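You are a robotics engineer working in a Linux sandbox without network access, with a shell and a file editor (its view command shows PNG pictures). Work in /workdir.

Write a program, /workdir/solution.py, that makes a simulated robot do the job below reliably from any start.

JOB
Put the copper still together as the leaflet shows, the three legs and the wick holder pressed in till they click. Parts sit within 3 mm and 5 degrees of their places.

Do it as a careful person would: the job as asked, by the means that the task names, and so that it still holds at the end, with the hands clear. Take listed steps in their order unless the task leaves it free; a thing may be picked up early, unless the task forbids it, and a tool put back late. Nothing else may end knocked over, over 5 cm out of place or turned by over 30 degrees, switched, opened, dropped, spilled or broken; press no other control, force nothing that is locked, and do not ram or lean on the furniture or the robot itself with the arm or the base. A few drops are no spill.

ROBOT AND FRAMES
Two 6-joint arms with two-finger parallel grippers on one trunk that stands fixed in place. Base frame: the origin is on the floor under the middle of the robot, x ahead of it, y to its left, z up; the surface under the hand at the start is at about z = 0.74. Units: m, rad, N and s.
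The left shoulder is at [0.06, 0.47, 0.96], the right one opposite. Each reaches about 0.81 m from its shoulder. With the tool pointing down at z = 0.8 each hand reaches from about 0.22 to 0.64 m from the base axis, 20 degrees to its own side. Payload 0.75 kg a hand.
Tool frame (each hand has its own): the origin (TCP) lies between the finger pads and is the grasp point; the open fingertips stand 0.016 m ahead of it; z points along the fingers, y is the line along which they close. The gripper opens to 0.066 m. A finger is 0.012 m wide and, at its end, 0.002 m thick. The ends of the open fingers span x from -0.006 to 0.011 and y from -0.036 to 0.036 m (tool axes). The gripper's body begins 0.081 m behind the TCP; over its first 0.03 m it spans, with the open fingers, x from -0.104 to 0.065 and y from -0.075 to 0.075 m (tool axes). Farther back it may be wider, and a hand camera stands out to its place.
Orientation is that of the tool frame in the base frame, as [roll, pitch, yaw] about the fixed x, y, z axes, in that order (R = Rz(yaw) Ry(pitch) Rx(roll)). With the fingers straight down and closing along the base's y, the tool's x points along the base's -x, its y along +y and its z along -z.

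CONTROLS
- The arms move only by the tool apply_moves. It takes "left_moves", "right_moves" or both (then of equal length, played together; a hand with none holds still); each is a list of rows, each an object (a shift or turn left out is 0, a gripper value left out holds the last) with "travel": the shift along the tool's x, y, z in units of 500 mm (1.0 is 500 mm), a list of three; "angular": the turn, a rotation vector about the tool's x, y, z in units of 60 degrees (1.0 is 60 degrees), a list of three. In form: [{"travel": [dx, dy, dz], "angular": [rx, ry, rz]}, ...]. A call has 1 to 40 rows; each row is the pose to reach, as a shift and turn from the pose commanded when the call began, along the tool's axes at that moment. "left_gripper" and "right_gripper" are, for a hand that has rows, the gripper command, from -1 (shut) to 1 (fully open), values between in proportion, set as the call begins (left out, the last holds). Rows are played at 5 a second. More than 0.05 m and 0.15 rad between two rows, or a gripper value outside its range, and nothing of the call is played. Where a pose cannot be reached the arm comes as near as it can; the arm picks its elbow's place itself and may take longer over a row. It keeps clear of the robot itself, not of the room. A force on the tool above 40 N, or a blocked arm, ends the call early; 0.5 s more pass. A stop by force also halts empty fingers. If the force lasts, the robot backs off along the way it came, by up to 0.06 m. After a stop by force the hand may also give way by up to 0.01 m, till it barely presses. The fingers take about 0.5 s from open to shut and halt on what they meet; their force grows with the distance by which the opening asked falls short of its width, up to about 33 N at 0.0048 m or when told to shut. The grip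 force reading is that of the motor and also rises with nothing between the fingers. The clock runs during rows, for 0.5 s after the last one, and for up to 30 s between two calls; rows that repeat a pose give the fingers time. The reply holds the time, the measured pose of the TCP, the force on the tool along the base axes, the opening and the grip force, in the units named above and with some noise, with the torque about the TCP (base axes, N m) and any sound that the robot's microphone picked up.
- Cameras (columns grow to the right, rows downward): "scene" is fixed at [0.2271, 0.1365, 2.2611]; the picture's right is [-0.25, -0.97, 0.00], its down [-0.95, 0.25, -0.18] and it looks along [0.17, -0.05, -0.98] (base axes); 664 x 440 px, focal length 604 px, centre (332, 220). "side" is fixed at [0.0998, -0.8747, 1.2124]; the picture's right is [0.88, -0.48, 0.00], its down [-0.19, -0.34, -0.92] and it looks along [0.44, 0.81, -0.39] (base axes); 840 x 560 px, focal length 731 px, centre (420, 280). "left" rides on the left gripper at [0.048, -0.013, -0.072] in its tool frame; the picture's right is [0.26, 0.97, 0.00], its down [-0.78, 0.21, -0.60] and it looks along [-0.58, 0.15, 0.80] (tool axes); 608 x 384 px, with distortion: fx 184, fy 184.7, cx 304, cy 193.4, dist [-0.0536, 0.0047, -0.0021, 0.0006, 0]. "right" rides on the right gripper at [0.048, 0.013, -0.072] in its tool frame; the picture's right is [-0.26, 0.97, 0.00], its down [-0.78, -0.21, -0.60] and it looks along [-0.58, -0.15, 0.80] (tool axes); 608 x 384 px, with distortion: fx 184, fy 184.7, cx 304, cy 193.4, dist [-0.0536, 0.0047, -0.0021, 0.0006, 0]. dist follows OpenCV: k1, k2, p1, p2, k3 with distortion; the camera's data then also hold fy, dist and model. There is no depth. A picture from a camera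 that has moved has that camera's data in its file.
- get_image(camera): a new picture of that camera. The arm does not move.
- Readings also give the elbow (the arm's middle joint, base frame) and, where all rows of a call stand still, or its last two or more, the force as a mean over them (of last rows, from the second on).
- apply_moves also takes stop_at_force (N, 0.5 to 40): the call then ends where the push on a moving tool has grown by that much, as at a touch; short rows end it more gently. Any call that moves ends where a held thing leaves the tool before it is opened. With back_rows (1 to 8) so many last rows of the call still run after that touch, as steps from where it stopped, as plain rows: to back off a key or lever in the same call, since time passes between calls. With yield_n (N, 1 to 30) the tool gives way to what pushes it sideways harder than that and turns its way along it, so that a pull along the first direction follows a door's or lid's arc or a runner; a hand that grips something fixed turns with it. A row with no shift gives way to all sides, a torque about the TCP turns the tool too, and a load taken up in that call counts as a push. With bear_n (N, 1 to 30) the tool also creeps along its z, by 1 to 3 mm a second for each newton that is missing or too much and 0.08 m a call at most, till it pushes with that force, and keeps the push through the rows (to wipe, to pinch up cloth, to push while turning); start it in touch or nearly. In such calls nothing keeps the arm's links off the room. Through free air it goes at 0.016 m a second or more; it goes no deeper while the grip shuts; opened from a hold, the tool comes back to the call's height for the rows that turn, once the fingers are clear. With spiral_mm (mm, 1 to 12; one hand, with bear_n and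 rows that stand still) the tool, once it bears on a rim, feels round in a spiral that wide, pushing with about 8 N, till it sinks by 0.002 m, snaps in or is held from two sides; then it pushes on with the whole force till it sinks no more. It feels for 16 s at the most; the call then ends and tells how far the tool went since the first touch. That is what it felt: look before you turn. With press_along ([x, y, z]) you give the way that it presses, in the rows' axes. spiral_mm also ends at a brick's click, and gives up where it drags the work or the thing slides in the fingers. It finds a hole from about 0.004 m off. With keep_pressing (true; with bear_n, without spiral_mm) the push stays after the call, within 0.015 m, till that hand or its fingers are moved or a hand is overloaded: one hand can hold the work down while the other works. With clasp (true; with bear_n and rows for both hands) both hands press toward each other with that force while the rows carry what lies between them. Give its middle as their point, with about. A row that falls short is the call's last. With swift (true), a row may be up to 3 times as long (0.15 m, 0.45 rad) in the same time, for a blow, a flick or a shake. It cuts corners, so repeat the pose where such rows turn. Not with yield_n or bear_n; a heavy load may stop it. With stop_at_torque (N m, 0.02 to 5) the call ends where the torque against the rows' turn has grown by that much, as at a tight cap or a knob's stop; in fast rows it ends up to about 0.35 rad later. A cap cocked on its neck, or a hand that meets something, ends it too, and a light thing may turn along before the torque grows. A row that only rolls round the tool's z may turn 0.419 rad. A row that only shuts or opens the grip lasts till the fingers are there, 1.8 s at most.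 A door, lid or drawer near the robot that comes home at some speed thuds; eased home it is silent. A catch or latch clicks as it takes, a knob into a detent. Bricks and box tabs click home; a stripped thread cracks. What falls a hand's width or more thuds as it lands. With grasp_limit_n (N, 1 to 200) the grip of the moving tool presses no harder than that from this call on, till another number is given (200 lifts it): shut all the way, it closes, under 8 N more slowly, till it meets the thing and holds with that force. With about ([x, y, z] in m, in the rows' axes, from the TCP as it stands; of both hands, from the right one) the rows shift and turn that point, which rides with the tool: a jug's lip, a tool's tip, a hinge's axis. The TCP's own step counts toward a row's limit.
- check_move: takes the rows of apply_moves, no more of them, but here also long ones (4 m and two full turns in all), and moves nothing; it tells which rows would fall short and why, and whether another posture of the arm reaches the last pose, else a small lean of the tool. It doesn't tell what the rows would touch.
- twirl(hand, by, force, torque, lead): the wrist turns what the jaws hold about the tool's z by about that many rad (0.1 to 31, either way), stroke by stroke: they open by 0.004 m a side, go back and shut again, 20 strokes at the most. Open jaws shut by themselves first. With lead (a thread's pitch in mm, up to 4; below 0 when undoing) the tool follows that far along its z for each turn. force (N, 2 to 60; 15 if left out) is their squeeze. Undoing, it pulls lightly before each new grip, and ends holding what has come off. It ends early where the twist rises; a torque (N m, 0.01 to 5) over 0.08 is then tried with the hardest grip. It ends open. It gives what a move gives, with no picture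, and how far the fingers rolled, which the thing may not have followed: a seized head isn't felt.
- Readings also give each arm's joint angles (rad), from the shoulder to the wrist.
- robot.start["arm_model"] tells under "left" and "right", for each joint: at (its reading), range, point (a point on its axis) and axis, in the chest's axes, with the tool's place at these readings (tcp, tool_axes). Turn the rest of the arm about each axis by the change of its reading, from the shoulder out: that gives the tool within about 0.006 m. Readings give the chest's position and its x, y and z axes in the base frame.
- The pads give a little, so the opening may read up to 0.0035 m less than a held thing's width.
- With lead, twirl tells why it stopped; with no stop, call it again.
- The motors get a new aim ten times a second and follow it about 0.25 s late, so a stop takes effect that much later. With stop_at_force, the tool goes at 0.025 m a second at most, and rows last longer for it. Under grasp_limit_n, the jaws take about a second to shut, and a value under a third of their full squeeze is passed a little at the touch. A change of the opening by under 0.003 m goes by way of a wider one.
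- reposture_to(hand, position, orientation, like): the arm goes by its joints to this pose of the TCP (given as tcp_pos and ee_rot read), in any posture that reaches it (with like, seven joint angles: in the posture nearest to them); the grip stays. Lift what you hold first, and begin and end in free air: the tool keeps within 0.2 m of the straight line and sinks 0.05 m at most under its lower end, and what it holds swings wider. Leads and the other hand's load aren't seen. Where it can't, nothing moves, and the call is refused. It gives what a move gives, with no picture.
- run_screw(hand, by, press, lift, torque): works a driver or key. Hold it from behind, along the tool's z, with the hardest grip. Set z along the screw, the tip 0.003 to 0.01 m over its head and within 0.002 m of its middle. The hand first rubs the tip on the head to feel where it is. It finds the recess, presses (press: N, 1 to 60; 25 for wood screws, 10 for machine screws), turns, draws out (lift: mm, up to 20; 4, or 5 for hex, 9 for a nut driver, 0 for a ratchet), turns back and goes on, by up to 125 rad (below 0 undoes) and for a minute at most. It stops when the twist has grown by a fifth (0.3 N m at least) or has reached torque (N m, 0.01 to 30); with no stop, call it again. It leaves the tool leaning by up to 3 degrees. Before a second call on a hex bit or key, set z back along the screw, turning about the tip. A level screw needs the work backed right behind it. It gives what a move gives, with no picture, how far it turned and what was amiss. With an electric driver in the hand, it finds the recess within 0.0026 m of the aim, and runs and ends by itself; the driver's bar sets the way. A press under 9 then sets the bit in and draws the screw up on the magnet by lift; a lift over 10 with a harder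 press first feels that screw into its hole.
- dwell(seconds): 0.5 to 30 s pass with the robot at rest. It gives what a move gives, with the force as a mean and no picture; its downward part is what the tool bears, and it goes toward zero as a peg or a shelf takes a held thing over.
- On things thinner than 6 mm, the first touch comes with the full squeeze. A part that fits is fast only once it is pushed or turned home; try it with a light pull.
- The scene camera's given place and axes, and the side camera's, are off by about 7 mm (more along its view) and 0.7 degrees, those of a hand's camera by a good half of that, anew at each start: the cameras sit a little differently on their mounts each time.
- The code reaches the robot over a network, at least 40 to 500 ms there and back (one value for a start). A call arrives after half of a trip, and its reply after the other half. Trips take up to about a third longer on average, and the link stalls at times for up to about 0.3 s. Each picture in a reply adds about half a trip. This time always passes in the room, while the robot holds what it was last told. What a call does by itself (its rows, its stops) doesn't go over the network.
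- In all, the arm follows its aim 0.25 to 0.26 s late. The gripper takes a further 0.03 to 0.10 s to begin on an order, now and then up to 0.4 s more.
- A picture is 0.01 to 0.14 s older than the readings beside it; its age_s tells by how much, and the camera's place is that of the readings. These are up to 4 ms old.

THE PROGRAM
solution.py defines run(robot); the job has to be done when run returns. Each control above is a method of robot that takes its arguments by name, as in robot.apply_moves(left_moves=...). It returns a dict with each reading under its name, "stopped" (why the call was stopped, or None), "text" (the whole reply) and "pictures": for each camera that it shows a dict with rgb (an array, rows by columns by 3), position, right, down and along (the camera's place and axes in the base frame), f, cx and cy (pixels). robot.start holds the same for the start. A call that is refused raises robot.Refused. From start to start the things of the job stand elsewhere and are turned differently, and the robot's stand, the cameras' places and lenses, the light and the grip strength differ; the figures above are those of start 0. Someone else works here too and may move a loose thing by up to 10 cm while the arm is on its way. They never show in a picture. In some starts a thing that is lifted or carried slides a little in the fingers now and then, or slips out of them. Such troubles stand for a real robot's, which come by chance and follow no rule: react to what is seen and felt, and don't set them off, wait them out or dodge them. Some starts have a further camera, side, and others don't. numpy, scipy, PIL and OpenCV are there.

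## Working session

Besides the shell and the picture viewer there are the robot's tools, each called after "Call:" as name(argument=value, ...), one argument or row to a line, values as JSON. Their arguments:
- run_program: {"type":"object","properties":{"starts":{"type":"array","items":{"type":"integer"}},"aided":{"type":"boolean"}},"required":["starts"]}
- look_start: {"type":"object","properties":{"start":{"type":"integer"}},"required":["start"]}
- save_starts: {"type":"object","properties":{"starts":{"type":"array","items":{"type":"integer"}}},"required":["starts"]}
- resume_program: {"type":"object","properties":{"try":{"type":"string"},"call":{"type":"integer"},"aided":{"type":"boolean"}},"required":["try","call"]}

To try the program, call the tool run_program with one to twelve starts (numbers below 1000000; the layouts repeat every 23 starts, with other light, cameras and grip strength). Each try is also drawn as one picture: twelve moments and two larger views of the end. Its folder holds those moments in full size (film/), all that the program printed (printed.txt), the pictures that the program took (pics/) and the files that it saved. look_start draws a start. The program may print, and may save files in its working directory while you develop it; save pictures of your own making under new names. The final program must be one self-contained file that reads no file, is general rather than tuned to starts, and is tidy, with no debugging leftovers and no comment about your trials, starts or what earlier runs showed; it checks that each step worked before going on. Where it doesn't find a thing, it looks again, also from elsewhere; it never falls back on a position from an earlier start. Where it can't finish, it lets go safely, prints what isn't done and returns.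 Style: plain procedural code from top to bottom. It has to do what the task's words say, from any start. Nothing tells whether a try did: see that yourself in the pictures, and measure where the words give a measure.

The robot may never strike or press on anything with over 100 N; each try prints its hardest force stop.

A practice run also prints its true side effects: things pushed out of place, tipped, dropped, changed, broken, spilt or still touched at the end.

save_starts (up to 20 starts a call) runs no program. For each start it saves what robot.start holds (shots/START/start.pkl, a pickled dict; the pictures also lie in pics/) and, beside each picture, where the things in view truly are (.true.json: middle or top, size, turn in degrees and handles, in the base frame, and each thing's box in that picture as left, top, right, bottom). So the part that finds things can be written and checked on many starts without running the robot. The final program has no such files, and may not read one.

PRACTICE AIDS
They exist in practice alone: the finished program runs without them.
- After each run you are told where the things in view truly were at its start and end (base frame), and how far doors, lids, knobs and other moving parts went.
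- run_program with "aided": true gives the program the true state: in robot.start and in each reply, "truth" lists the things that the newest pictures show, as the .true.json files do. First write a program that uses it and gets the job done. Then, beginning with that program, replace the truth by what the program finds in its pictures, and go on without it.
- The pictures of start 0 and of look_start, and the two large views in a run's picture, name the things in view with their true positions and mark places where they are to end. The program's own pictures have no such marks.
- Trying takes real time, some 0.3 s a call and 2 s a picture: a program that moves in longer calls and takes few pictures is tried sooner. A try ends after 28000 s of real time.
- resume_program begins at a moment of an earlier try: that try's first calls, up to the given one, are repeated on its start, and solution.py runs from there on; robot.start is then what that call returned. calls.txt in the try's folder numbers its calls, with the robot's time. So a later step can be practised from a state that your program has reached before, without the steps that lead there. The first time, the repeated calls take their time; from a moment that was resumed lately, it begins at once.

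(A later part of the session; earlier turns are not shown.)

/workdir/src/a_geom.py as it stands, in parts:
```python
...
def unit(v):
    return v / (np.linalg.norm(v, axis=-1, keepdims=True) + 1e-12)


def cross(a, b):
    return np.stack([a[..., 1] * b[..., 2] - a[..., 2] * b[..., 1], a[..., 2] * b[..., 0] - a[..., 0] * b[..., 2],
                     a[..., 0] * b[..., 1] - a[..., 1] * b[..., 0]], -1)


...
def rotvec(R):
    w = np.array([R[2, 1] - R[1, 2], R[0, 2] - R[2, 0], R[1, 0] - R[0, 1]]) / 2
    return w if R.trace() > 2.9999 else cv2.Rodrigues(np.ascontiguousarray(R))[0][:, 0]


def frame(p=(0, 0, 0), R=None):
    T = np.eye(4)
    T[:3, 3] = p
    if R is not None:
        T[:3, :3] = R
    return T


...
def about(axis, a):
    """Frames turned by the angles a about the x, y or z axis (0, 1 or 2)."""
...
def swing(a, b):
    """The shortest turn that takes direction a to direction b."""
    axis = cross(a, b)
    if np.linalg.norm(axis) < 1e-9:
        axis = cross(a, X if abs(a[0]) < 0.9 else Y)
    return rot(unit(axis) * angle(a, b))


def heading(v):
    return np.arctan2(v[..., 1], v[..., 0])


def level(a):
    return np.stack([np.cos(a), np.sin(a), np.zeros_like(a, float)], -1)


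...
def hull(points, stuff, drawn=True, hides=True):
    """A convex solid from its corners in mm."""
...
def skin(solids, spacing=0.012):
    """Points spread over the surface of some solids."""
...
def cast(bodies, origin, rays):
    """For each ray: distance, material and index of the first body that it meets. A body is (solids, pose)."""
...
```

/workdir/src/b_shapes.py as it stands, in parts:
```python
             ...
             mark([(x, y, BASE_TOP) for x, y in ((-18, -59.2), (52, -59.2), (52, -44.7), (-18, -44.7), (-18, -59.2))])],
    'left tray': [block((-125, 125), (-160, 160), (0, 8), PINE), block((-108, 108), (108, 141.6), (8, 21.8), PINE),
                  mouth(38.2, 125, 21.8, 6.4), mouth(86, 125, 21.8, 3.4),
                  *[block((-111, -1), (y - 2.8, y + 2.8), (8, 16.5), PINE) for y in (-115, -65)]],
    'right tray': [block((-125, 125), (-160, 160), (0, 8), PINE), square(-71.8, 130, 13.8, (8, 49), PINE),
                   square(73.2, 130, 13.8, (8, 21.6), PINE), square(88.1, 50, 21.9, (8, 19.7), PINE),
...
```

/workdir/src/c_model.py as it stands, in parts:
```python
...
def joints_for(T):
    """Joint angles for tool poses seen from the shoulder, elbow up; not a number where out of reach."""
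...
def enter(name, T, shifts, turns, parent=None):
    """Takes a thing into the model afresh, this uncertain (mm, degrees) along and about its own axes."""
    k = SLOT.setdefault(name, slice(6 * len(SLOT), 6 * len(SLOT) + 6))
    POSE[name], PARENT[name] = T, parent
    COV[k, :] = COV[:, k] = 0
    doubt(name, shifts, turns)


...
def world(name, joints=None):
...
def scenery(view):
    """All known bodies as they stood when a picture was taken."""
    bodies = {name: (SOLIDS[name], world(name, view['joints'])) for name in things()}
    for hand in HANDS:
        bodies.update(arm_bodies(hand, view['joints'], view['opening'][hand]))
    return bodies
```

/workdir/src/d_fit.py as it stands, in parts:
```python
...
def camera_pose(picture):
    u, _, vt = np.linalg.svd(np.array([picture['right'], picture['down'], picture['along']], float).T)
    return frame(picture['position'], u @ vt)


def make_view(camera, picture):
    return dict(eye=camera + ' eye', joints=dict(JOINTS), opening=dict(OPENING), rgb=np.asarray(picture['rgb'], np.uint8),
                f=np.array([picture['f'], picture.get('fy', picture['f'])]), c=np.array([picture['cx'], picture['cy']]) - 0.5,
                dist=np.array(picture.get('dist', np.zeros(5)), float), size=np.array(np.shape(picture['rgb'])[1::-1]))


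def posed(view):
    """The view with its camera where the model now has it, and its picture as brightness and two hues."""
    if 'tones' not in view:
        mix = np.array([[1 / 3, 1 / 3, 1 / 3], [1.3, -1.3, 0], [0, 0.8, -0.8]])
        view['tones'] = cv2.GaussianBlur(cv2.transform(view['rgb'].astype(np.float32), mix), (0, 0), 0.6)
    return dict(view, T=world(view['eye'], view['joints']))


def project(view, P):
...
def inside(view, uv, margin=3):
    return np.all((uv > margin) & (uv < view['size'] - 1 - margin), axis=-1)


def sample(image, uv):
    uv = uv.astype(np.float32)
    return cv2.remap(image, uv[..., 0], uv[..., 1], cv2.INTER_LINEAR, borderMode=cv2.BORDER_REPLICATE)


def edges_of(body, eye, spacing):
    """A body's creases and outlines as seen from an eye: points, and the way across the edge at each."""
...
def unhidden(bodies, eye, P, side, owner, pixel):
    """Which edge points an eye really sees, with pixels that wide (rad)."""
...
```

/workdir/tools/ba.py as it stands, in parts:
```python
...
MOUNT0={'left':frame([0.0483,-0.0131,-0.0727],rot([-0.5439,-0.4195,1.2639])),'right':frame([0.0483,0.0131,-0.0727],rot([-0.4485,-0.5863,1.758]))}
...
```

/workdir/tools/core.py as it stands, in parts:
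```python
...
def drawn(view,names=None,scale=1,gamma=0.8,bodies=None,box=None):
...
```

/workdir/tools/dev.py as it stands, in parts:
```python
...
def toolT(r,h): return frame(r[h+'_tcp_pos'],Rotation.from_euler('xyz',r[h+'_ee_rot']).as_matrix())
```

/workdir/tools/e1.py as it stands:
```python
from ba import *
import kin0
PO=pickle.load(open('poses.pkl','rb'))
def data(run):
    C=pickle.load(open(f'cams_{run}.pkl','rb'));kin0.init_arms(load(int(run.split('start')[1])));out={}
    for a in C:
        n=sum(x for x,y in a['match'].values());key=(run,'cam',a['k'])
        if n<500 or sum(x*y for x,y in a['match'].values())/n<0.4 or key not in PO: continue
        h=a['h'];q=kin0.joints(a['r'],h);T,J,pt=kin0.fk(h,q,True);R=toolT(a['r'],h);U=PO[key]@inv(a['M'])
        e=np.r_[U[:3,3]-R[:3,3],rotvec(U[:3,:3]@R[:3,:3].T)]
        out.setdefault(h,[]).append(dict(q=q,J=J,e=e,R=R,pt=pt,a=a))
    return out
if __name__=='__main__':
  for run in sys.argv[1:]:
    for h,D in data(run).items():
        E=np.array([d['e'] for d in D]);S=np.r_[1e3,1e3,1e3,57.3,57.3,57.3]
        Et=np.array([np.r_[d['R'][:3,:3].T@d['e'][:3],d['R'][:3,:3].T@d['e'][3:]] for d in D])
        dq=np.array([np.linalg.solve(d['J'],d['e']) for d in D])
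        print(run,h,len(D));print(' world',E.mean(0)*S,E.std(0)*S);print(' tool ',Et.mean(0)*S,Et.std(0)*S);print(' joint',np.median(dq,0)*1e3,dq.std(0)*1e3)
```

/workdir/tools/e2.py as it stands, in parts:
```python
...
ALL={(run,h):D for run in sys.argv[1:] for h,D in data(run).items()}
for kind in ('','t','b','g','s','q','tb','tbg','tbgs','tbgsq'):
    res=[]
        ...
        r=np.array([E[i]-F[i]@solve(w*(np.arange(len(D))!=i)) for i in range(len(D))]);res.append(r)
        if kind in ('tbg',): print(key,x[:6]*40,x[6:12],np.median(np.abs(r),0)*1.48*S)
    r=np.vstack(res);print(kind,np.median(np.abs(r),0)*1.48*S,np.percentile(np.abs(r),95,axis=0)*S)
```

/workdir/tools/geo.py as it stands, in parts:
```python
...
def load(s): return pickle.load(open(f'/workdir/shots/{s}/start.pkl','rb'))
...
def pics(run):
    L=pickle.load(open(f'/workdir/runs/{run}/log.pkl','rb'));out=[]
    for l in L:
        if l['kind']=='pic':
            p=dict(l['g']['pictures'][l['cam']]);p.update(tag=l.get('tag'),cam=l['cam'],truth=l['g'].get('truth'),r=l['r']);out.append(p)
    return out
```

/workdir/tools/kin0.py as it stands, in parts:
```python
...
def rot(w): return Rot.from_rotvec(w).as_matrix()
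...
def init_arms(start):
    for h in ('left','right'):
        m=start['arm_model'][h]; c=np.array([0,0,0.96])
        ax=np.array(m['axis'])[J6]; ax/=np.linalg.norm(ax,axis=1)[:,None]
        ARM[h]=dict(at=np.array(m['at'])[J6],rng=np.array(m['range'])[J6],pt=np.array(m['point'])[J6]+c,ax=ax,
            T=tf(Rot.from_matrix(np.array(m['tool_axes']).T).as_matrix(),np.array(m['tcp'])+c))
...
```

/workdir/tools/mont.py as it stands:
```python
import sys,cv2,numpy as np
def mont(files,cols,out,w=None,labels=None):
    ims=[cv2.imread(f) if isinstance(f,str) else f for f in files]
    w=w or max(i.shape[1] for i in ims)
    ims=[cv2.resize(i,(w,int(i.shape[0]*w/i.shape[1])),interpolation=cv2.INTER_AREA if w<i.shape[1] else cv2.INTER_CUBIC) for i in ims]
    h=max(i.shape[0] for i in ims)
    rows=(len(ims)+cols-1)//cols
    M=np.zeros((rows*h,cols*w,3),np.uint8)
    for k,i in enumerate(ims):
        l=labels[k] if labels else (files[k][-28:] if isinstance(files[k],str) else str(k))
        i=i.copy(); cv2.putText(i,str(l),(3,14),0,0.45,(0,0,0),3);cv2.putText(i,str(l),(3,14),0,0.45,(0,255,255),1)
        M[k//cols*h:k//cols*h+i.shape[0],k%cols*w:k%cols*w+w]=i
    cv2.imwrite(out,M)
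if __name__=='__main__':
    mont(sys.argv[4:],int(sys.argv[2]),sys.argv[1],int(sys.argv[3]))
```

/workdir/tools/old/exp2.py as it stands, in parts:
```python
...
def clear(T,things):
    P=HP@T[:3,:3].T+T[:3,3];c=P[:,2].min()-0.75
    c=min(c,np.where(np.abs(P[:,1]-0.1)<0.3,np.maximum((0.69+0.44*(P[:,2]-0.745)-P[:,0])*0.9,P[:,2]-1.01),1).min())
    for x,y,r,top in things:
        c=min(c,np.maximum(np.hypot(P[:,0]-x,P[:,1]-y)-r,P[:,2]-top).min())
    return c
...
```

```bash
cd /workdir; export OPENBLAS_NUM_THREADS=1; python3 - <<'E'
s=open('tools/e1.py').read()
s=s.replace("kin0.init_arms(","PP=pics(run);kin0.init_arms(").replace("R=toolT(a['r'],h);","R=toolT(a['r'],h);C=make_view(PP[a['k']])['T']@inv(MOUNT0[h]);d=np.r_[(C-R)[:3,3],rotvec(C[:3,:3]@R[:3,:3].T)];R=C;").replace("pt=pt,a=a","pt=pt,a=a,d=d")
open('tools/e1.py','w').write(s)
s=open('tools/e2.py').read()
s=s.replace("('','t','b','g','s','q','tb','tbg','tbgs','tbgsq')","('b','tb','tbg','tbgs')").replace("print(key,x[:6]*40,x[6:12],np.median(np.abs(r),0)*1.48*S)","print(key[1][0],'tool',x[12:15]*3,x[15:18]*1.15,'root',x[18:21]*3,x[21:24]*0.57,'d',np.array([d['d'] for d in D]).mean(0)[:3]*1e3,np.array([d['d'] for d in D]).std(0)[:3]*1e3)")
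open('tools/e2.py','w').write(s)
E
python3 tools/e2.py 006_start24 006_start2 009_start6 009_start8 009_start34
```

```text
b [0.49 0.41 0.4  0.1  0.12 0.07] [1.01 0.96 1.16 0.23 0.27 0.15]
tb [0.34 0.3  0.32 0.07 0.09 0.05] [0.91 0.77 0.88 0.17 0.23 0.1 ]
l tool [-0.96 -0.16  0.6 ] [-0.06  0.06 -0.56] root [ 3.86 -1.52 -0.2 ] [ 0.21 -0.33 -0.03] d [-0.3   0.64 -0.27] [0.3  0.17 0.36]
r tool [-0.58 -0.17 -0.05] [0.34 0.13 0.45] root [ 5.36 -0.74  0.71] [-0.11  0.06  0.01] d [ 0.04  0.84 -0.83] [0.2  0.2  0.31]
l tool [-0.35 -0.16  0.56] [-0.    0.13 -0.03] root [-1.96 -1.1  -0.64] [ 0.14  0.65 -0.03] d [-0.25  0.82 -0.05] [0.25 0.17 0.27]
r tool [-0.65  0.36  0.02] [ 0.19 -0.02 -0.52] root [-3.61 -1.28  0.32] [-0.08 -0.17 -0.02] d [ 0.88  0.68 -0.46] [0.18 0.18 0.17]
l tool [-0.54 -0.24  0.64] [-0.11  0.16 -0.06] root [-1.33  0.93  0.03] [-0.03  0.12  0.04] d [ 0.1  -0.52  0.15] [0.34 0.24 0.22]
r tool [-0.88  0.08 -0.51] [ 0.27  0.12 -0.98] root [ 4.15  0.95 -0.07] [-0.19 -0.05  0.04] d [-1.03 -0.33 -0.5 ] [0.31 0.23 0.23]
l tool [-0.42 -0.33  1.05] [-0.03  0.06 -0.27] root [ 5.69 -0.52  1.85] [ 0.17  0.03 -0.02] d [ 0.08 -0.34  0.07] [0.29 0.28 0.27]
r tool [-0.61  0.06 -0.76] [0.37 0.17 0.26] root [-2.12 -1.   -0.89] [ 0.01  0.33 -0.04] d [-0.71 -0.17 -0.41] [0.17 0.37 0.3 ]
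l tool [-0.68 -0.47  0.56] [-0.01  0.15  0.37] root [-4.84 -1.75  1.28] [ 0.23  0.47 -0.01] d [0.73 0.2  0.08] [0.26 0.23 0.32]
r tool [-0.56  0.   -0.54] [ 0.25 -0.08 -0.04] root [ 7.51 -1.76 -0.06] [ 0.03  0.86 -0.07] d [ 0.28 -1.02 -0.35] [0.38 0.27 0.36]
tbg [0.35 0.33 0.3  0.08 0.1  0.05] [0.91 0.74 0.88 0.17 0.23 0.1 ]
tbgs [0.37 0.33 0.3  0.08 0.1  0.05] [0.95 0.77 0.88 0.17 0.23 0.1 ]
```

```bash
cd /workdir; export OPENBLAS_NUM_THREADS=1; cat > src/e_find.py <<'E'


# ---------------------------------------------------------------- searching pictures for a thing
# A picture is unrolled round the plumb line through its camera. A thing then looks the same all along a row,
# so one template for each row and attitude scores every place on the table.

BENCH = np.stack(np.meshgrid(np.arange(0.22, 0.86, 0.003), np.arange(-0.68, 0.68, 0.003)), -1).reshape(-1, 2)
DIRECTIONS, EDGE_POINTS, COLOUR_POINTS = 8, 48, 16
TEMPLATES = {}


def colour_odds(rgb):
    """For each material, how much each pixel's colour speaks for it (-1 to 1)."""
    return np.zeros((NOTHING + 1,) + rgb.shape[:2], np.float32)


def unroll(view, masks):
    """A view's evidence for edges of each direction and for each material, by angle from the plumb line and bearing."""
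    view = posed(view)
    eye, step = view['T'][:3, 3], 1 / view['f'][0]
    widest = min(1.2, np.arctan((np.linalg.norm(BENCH - eye[:2], axis=1).max() + 0.2) / (eye[2] - TABLE)))
    columns = 4 * int(np.pi / 2 * 0.8 * np.sin(widest) / step)
    down, bearing = (np.arange(int(widest / step))[:, None] + 0.5) * step, np.arange(columns) * 2 * np.pi / columns
    rays = np.sin(down)[..., None] * level(bearing) - np.cos(down)[..., None] * Z
    uv = project(view, eye + rays)
    bodies = [body for name, body in scenery(view).items() if name not in SOLIDS or name in masks]
    hidden = np.isfinite(cast(bodies, eye, rays[::4, ::4].reshape(-1, 3))[0]).reshape(-1, columns // 4)
    hidden = cv2.dilate(np.kron(hidden, np.ones((4, 4))).astype(np.uint8), np.ones((5, 5)))[:len(down)]
    shown = inside(view, uv) & (rays @ view['T'][:3, 2] > 0.35) & (hidden == 0)
    tones = sample(view['tones'], uv)
    a = cv2.Sobel(tones, -1, 0, 1) / 8
    b = cv2.Sobel(tones, -1, 1, 0) / 8 * (step * columns / (2 * np.pi * np.sin(down))).astype(np.float32)[..., None]
    aa, ab, bb = (np.einsum('ijk,ijk->ij', u, v) for u, v in ((a, a), (a, b), (b, b)))
    maps = []
    for turn in np.arange(DIRECTIONS) * np.pi / DIRECTIONS:
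        c, s = np.float32([np.cos(turn), np.sin(turn)])
        across = c * c * aa + 2 * c * s * ab + s * s * bb
        maps.append(cv2.dilate(across / (across + 6 * (aa + bb - across) + 25), np.ones((3, 3))))
    clutter = cv2.blur(np.mean(maps, 0), (15, 15))
    maps = [np.log((m + 0.12) / (0.3 + 0.6 * clutter)) for m in maps] + [sample(m, uv) for m in colour_odds(view['rgb'])]
    maps = np.pad(np.clip(np.array(maps) * shown * 60, -127, 127).astype(np.int8), ((0, 0), (0, 1), (0, 0)))
    return dict(eye=eye, step=step, columns=columns, shown=shown, maps=np.concatenate([maps, maps], 2))


def template(name, tilt, yaw, down, far):
    """Edge points and coloured points about a thing's middle, as seen from that angle off the plumb line along +x."""
    key = (name, round(tilt, 2), round(yaw, 3), round(down / 0.17), round(np.log(far) / 0.6))
    if key not in TEMPLATES:
        down, far = key[3] * 0.17, np.exp(key[4] * 0.6)
        body = SOLIDS[name], about(2, yaw) @ about(0, tilt) @ frame(-MIDDLE[name])
        eye = far * (np.cos(down) * Z - np.sin(down) * X)
        P, side = edges_of(body, eye, SIZE[name] / 14 / far)
        keep = np.flatnonzero(unhidden([body], eye, P, side, 0, 1.2 * MM / far))
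        length = len(keep) * SIZE[name] / 14
        keep = keep[np.linspace(0, len(keep) - 1, EDGE_POINTS).astype(int)]
        k = np.arange(120) + 0.5
        spots = SIZE[name] * np.sqrt(k / 120)[:, None] * level(k * 2.4) @ swing(Z, unit(eye)).T
        depth, stuff, _ = cast([body], eye, unit(spots - eye))
        hit = np.flatnonzero(np.isfinite(depth))
        hit = hit[np.linspace(0, 0.9 * (len(hit) - 1), COLOUR_POINTS).astype(int)]
        TEMPLATES[key] = np.vstack([P[keep], eye + unit(spots - eye)[hit] * depth[hit, None]]), side[keep], stuff[hit], length
    return TEMPLATES[key]


def score_places(name, sheet, tilt, turns, places):
    """One view's evidence for a thing with its middle at each place, for each of so many turns about the upright."""
    step, columns, to = sheet['step'], sheet['columns'], places - sheet['eye']
    row = np.round(np.arctan2(np.hypot(to[:, 0], to[:, 1]), -to[:, 2]) / (2 * step)).astype(int)
    column = np.round(heading(to) / (4 * np.pi) * columns).astype(int) % (columns // 2)
    last = len(sheet['shown'])
    seen = np.flatnonzero((2 * row < last) & sheet['shown'][np.minimum(2 * row, last - 1), 2 * column])
    scores = np.zeros((turns, len(places)), np.float32)
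    if len(seen) == 0:
        return scores
    rows, index = np.unique(row[seen], return_inverse=True)
    down = rows * 2 * step
    far = -np.mean(to[seen, 2]) / np.cos(down)
    lines = np.lib.stride_tricks.sliding_window_view(sheet['maps'], columns, axis=2)[..., ::2]
    by_turn = np.zeros((turns, len(rows), columns // 2), np.float32)
    for turn in range(turns):
        P, side, stuff, length = map(np.array, zip(*[template(name, tilt, 2 * np.pi * turn / turns, *at_row) for at_row in zip(down, far)]))
        P = unit(P + (far[:, None] * (np.sin(down)[:, None] * X - np.cos(down)[:, None] * Z))[:, None])
        round_way = level(heading(P[:, :EDGE_POINTS]) + np.pi / 2)
        across = np.arctan2(np.sum(side * round_way, 2), np.sum(side * cross(P[:, :EDGE_POINTS], round_way), 2))
        layer = np.c_[np.round(across / np.pi * DIRECTIONS).astype(int) % DIRECTIONS, DIRECTIONS + stuff]
        found = lines[layer, np.minimum(np.arccos(-P[..., 2]) / step, last).astype(int),
                      np.round(heading(P) / (2 * np.pi) * columns).astype(int) % columns]
        count = length / far / step / 2.5
        by_turn[turn] = (found[:, :EDGE_POINTS].sum(1, np.int16) / EDGE_POINTS + found[:, EDGE_POINTS:].sum(1, np.int16) / COLOUR_POINTS
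                         ) * (count / (4 + count / 30) / 60)[:, None]
    turn = (np.arange(turns)[:, None] - np.round(heading(to[seen]) / (2 * np.pi) * turns).astype(int)) % turns
    scores[:, seen] = by_turn[turn, index, column[seen]]
    return scores


def ground(xy):
    """The height of the table, or of the tray or base that lies there."""
    height = np.full(np.shape(xy)[:-1], TABLE)
    for name in ('left tray', 'right tray', 'base'):
        if name in POSE:
            corner, T = SOLIDS[name][0]['P'].max(0), world(name)
            height[np.all(np.abs((xy - T[:2, 3]) @ T[:2, :2]) < corner[:2], -1)] = TABLE + corner[2]
    return height


def rest_height(name, tilt):
    """How high a thing's middle is when it rests on a flat face with that tilt."""
    return -np.min((skin(SOLIDS[name], 0.004) - MIDDLE[name]) @ about(0, tilt)[2, :3])


def other_rests(name):
    """The tilts at which a part can lie, from the sides of its section's hull."""
    if name not in ROUND:
        return [np.pi] + [np.pi / 2, -np.pi / 2] * (name == 'pipe')
    section = np.vstack([solid['P'] for solid in SOLIDS[name]])
    section = section[ConvexHull(section).vertices]
    sides = np.roll(section, -1, 0) - section
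    tilts = []
    for side in sides[np.argsort(-np.linalg.norm(sides, axis=1))]:
        if np.linalg.norm(side) > 6 * MM and heading(side) > 0.5 and all(abs(heading(side) - t) > 0.3 for t in tilts):
            tilts.append(heading(side))
    return tilts


def proposals(name, sheets, tilt, spots, count):
    """The likeliest poses of a thing with that tilt, among some spots on the bench."""
    floor = np.full(len(spots), TABLE) if name not in PARTS else ground(spots)
    places = np.c_[spots, floor + (rest_height(name, tilt) if name in PARTS else MIDDLE[name][2])]
    swept = SIZE[name] * (np.sin(tilt) if name in ROUND else 1)
    turns = max(1, int(2 * np.pi * swept / 0.008))
    scores = sum(score_places(name, sheet, tilt, turns, places) for sheet in sheets)
    best, found = scores.max(0), []
    for _ in range(count):
        k = best.argmax()
        yaw = 2 * np.pi * scores[:, k].argmax() / turns
        found.append((float(best[k]), frame(places[k]) @ about(2, yaw) @ about(0, tilt) @ frame(-MIDDLE[name])))
        best[np.linalg.norm(spots - spots[k], axis=1) < 0.02] = -np.inf
    return found
E
cat >> tools/core.py <<'E'
MOUNT={'left':frame([.0483,-.0128,-.0727],rot([-.5437,-.4187,1.2642])),'right':frame([.0482,.0129,-.0724],rot([-.4481,-.5824,1.7593]))}
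def boot(r):
    POSE.clear();PARENT.clear();SLOT.clear();COV[:]=0
    for h in HANDS:
        enter(h+' root',SHOULDER[h],(5,2,1.5),(0.3,0.6,0.1));enter(h+' joints',np.zeros(6),(12,8,8),(1.8,1.5,2.2),h+' root')
        enter(h+' flange',EYE,1,0.4,h+' joints');enter(h,EYE,0.35,0.08,h+' flange');enter(h+' eye',MOUNT[h],(3,3,4.5),0.3,h)
    setr(r)
def setr(r):
    for h in HANDS:
        JOINTS[h]=joints_for(inv(SHOULDER[h])@frame(r[h+'_tcp_pos'],Rotation.from_euler('xyz',r[h+'_ee_rot']).as_matrix()));OPENING[h]=r[h+'_opening']
E
cat > tools/t1.py <<'E'
from core import *
ims=[]
for s in map(int,sys.argv[1:]):
    r=load(s);boot(r);p=r['pictures']['scene'];enter('scene eye',camera_pose(p),(5,5,8),0.6);v=make_view('scene',p)
    t0=time.time();sh=unroll(v,());print(s,'unroll',round(time.time()-t0,2),sh['maps'].shape,end=' ')
    for n in ('left tray','right tray','base','leaflet'):
        t0=time.time();c=proposals(n,[sh],0,BENCH[::1],3);print(n,[round(a,1) for a,_ in c],round(time.time()-t0,1),end='; ')
        enter(n,c[0][1],(8,8,0.2),(0.1,0.1,2))
    print(flush=True);ims.append(drawn(v))
mont(ims,3,'v/a.png',600)
E
python3 tools/t1.py 1 2 3 6 7 11 19 20 22
```

```text
1 unroll 1.47 (19, 307, 2752) left tray [10.3, 6.3, 6.2] 7.1; right tray [11.6, 6.4, 6.1] 5.6; base [7.5, 5.8, 5.2] 6.6; leaflet [9.3, 8.8, 8.6] 8.6; 
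2 unroll 0.3 (19, 361, 3200) left tray [10.8, 8.1, 6.2] 4.2; right tray [13.2, 9.4, 6.4] 3.7; base [13.5, 5.7, 5.2] 4.3; leaflet [15.3, 15.0, 15.0] 7.2; 
3 unroll 0.24 (19, 318, 2896) left tray [10.7, 6.9, 6.3] 4.2; right tray [12.7, 7.9, 5.4] 2.2; base [9.4, 6.7, 6.7] 4.9; leaflet [11.5, 8.3, 8.3] 6.3; 
6 unroll 0.48 (19, 420, 3880) left tray [12.7, 6.7, 6.5] 7.8; right tray [12.7, 8.5, 6.7] 5.7; base [14.2, 6.0, 5.8] 5.0; leaflet [14.4, 14.4, 14.3] 8.2; 
7 unroll 0.25 (19, 318, 2888) left tray [11.0, 6.6, 6.4] 2.1; right tray [11.4, 7.4, 7.2] 2.4; base [12.1, 6.5, 5.9] 1.2; leaflet [11.2, 10.3, 10.3] 3.6; 
11 unroll 0.26 (19, 359, 3312) left tray [10.9, 8.1, 6.9] 1.9; right tray [10.2, 8.4, 5.7] 1.8; base [12.5, 6.4, 6.1] 3.5; leaflet [11.5, 8.0, 7.9] 7.6; 
19 unroll 0.44 (19, 429, 3824) left tray [11.1, 7.9, 7.1] 11.3; right tray [13.1, 9.1, 7.8] 10.5; base [13.4, 5.2, 4.4] 8.5; leaflet [15.5, 15.4, 15.3] 17.0; 
20 unroll 0.37 (19, 374, 3440) left tray [10.6, 6.9, 6.4] 7.7; right tray [14.4, 7.1, 7.1] 7.9; base [12.3, 5.8, 5.6] 5.8; leaflet [13.2, 12.4, 11.5] 10.5; 
22 unroll 0.5 (19, 435, 3992) left tray [10.5, 6.5, 5.8] 6.9; right tray [11.7, 7.6, 6.9] 7.8; base [14.3, 5.8, 5.7] 5.1; leaflet [14.5, 13.5, 13.3] 13.9; 
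```

```bash
cd /workdir; ls; wc -l src/*.py tools/*.py; ls runs
```

```text
cams.pkl
cams_006_start2.pkl
cams_006_start24.pkl
cams_008_start27.pkl
cams_009_start34.pkl
cams_009_start6.pkl
cams_009_start8.pkl
par.json
par0.json
pics
poses.pkl
runs
shots
solution.py
src
start0
tools
v
  291 src/a_geom.py
   88 src/b_shapes.py
  137 src/c_model.py
  180 src/d_fit.py
  138 src/e_find.py
   63 tools/ba.py
   32 tools/core.py
   25 tools/dev.py
   19 tools/e1.py
   26 tools/e2.py
   40 tools/geo.py
   18 tools/j1.py
   16 tools/j2.py
   18 tools/j3.py
   36 tools/kin0.py
   39 tools/m1.py
   13 tools/m2.py
   27 tools/m3.py
   32 tools/m4.py
   15 tools/mont.py
   13 tools/t0.py
   10 tools/t1.py
   17 tools/truth.py
   16 tools/z1.py
 1309 total
002_start1
004_start0
005_start23
006_start2
006_start24
007_start27
007_start3
008_start27
009_start34
009_start6
009_start8
```

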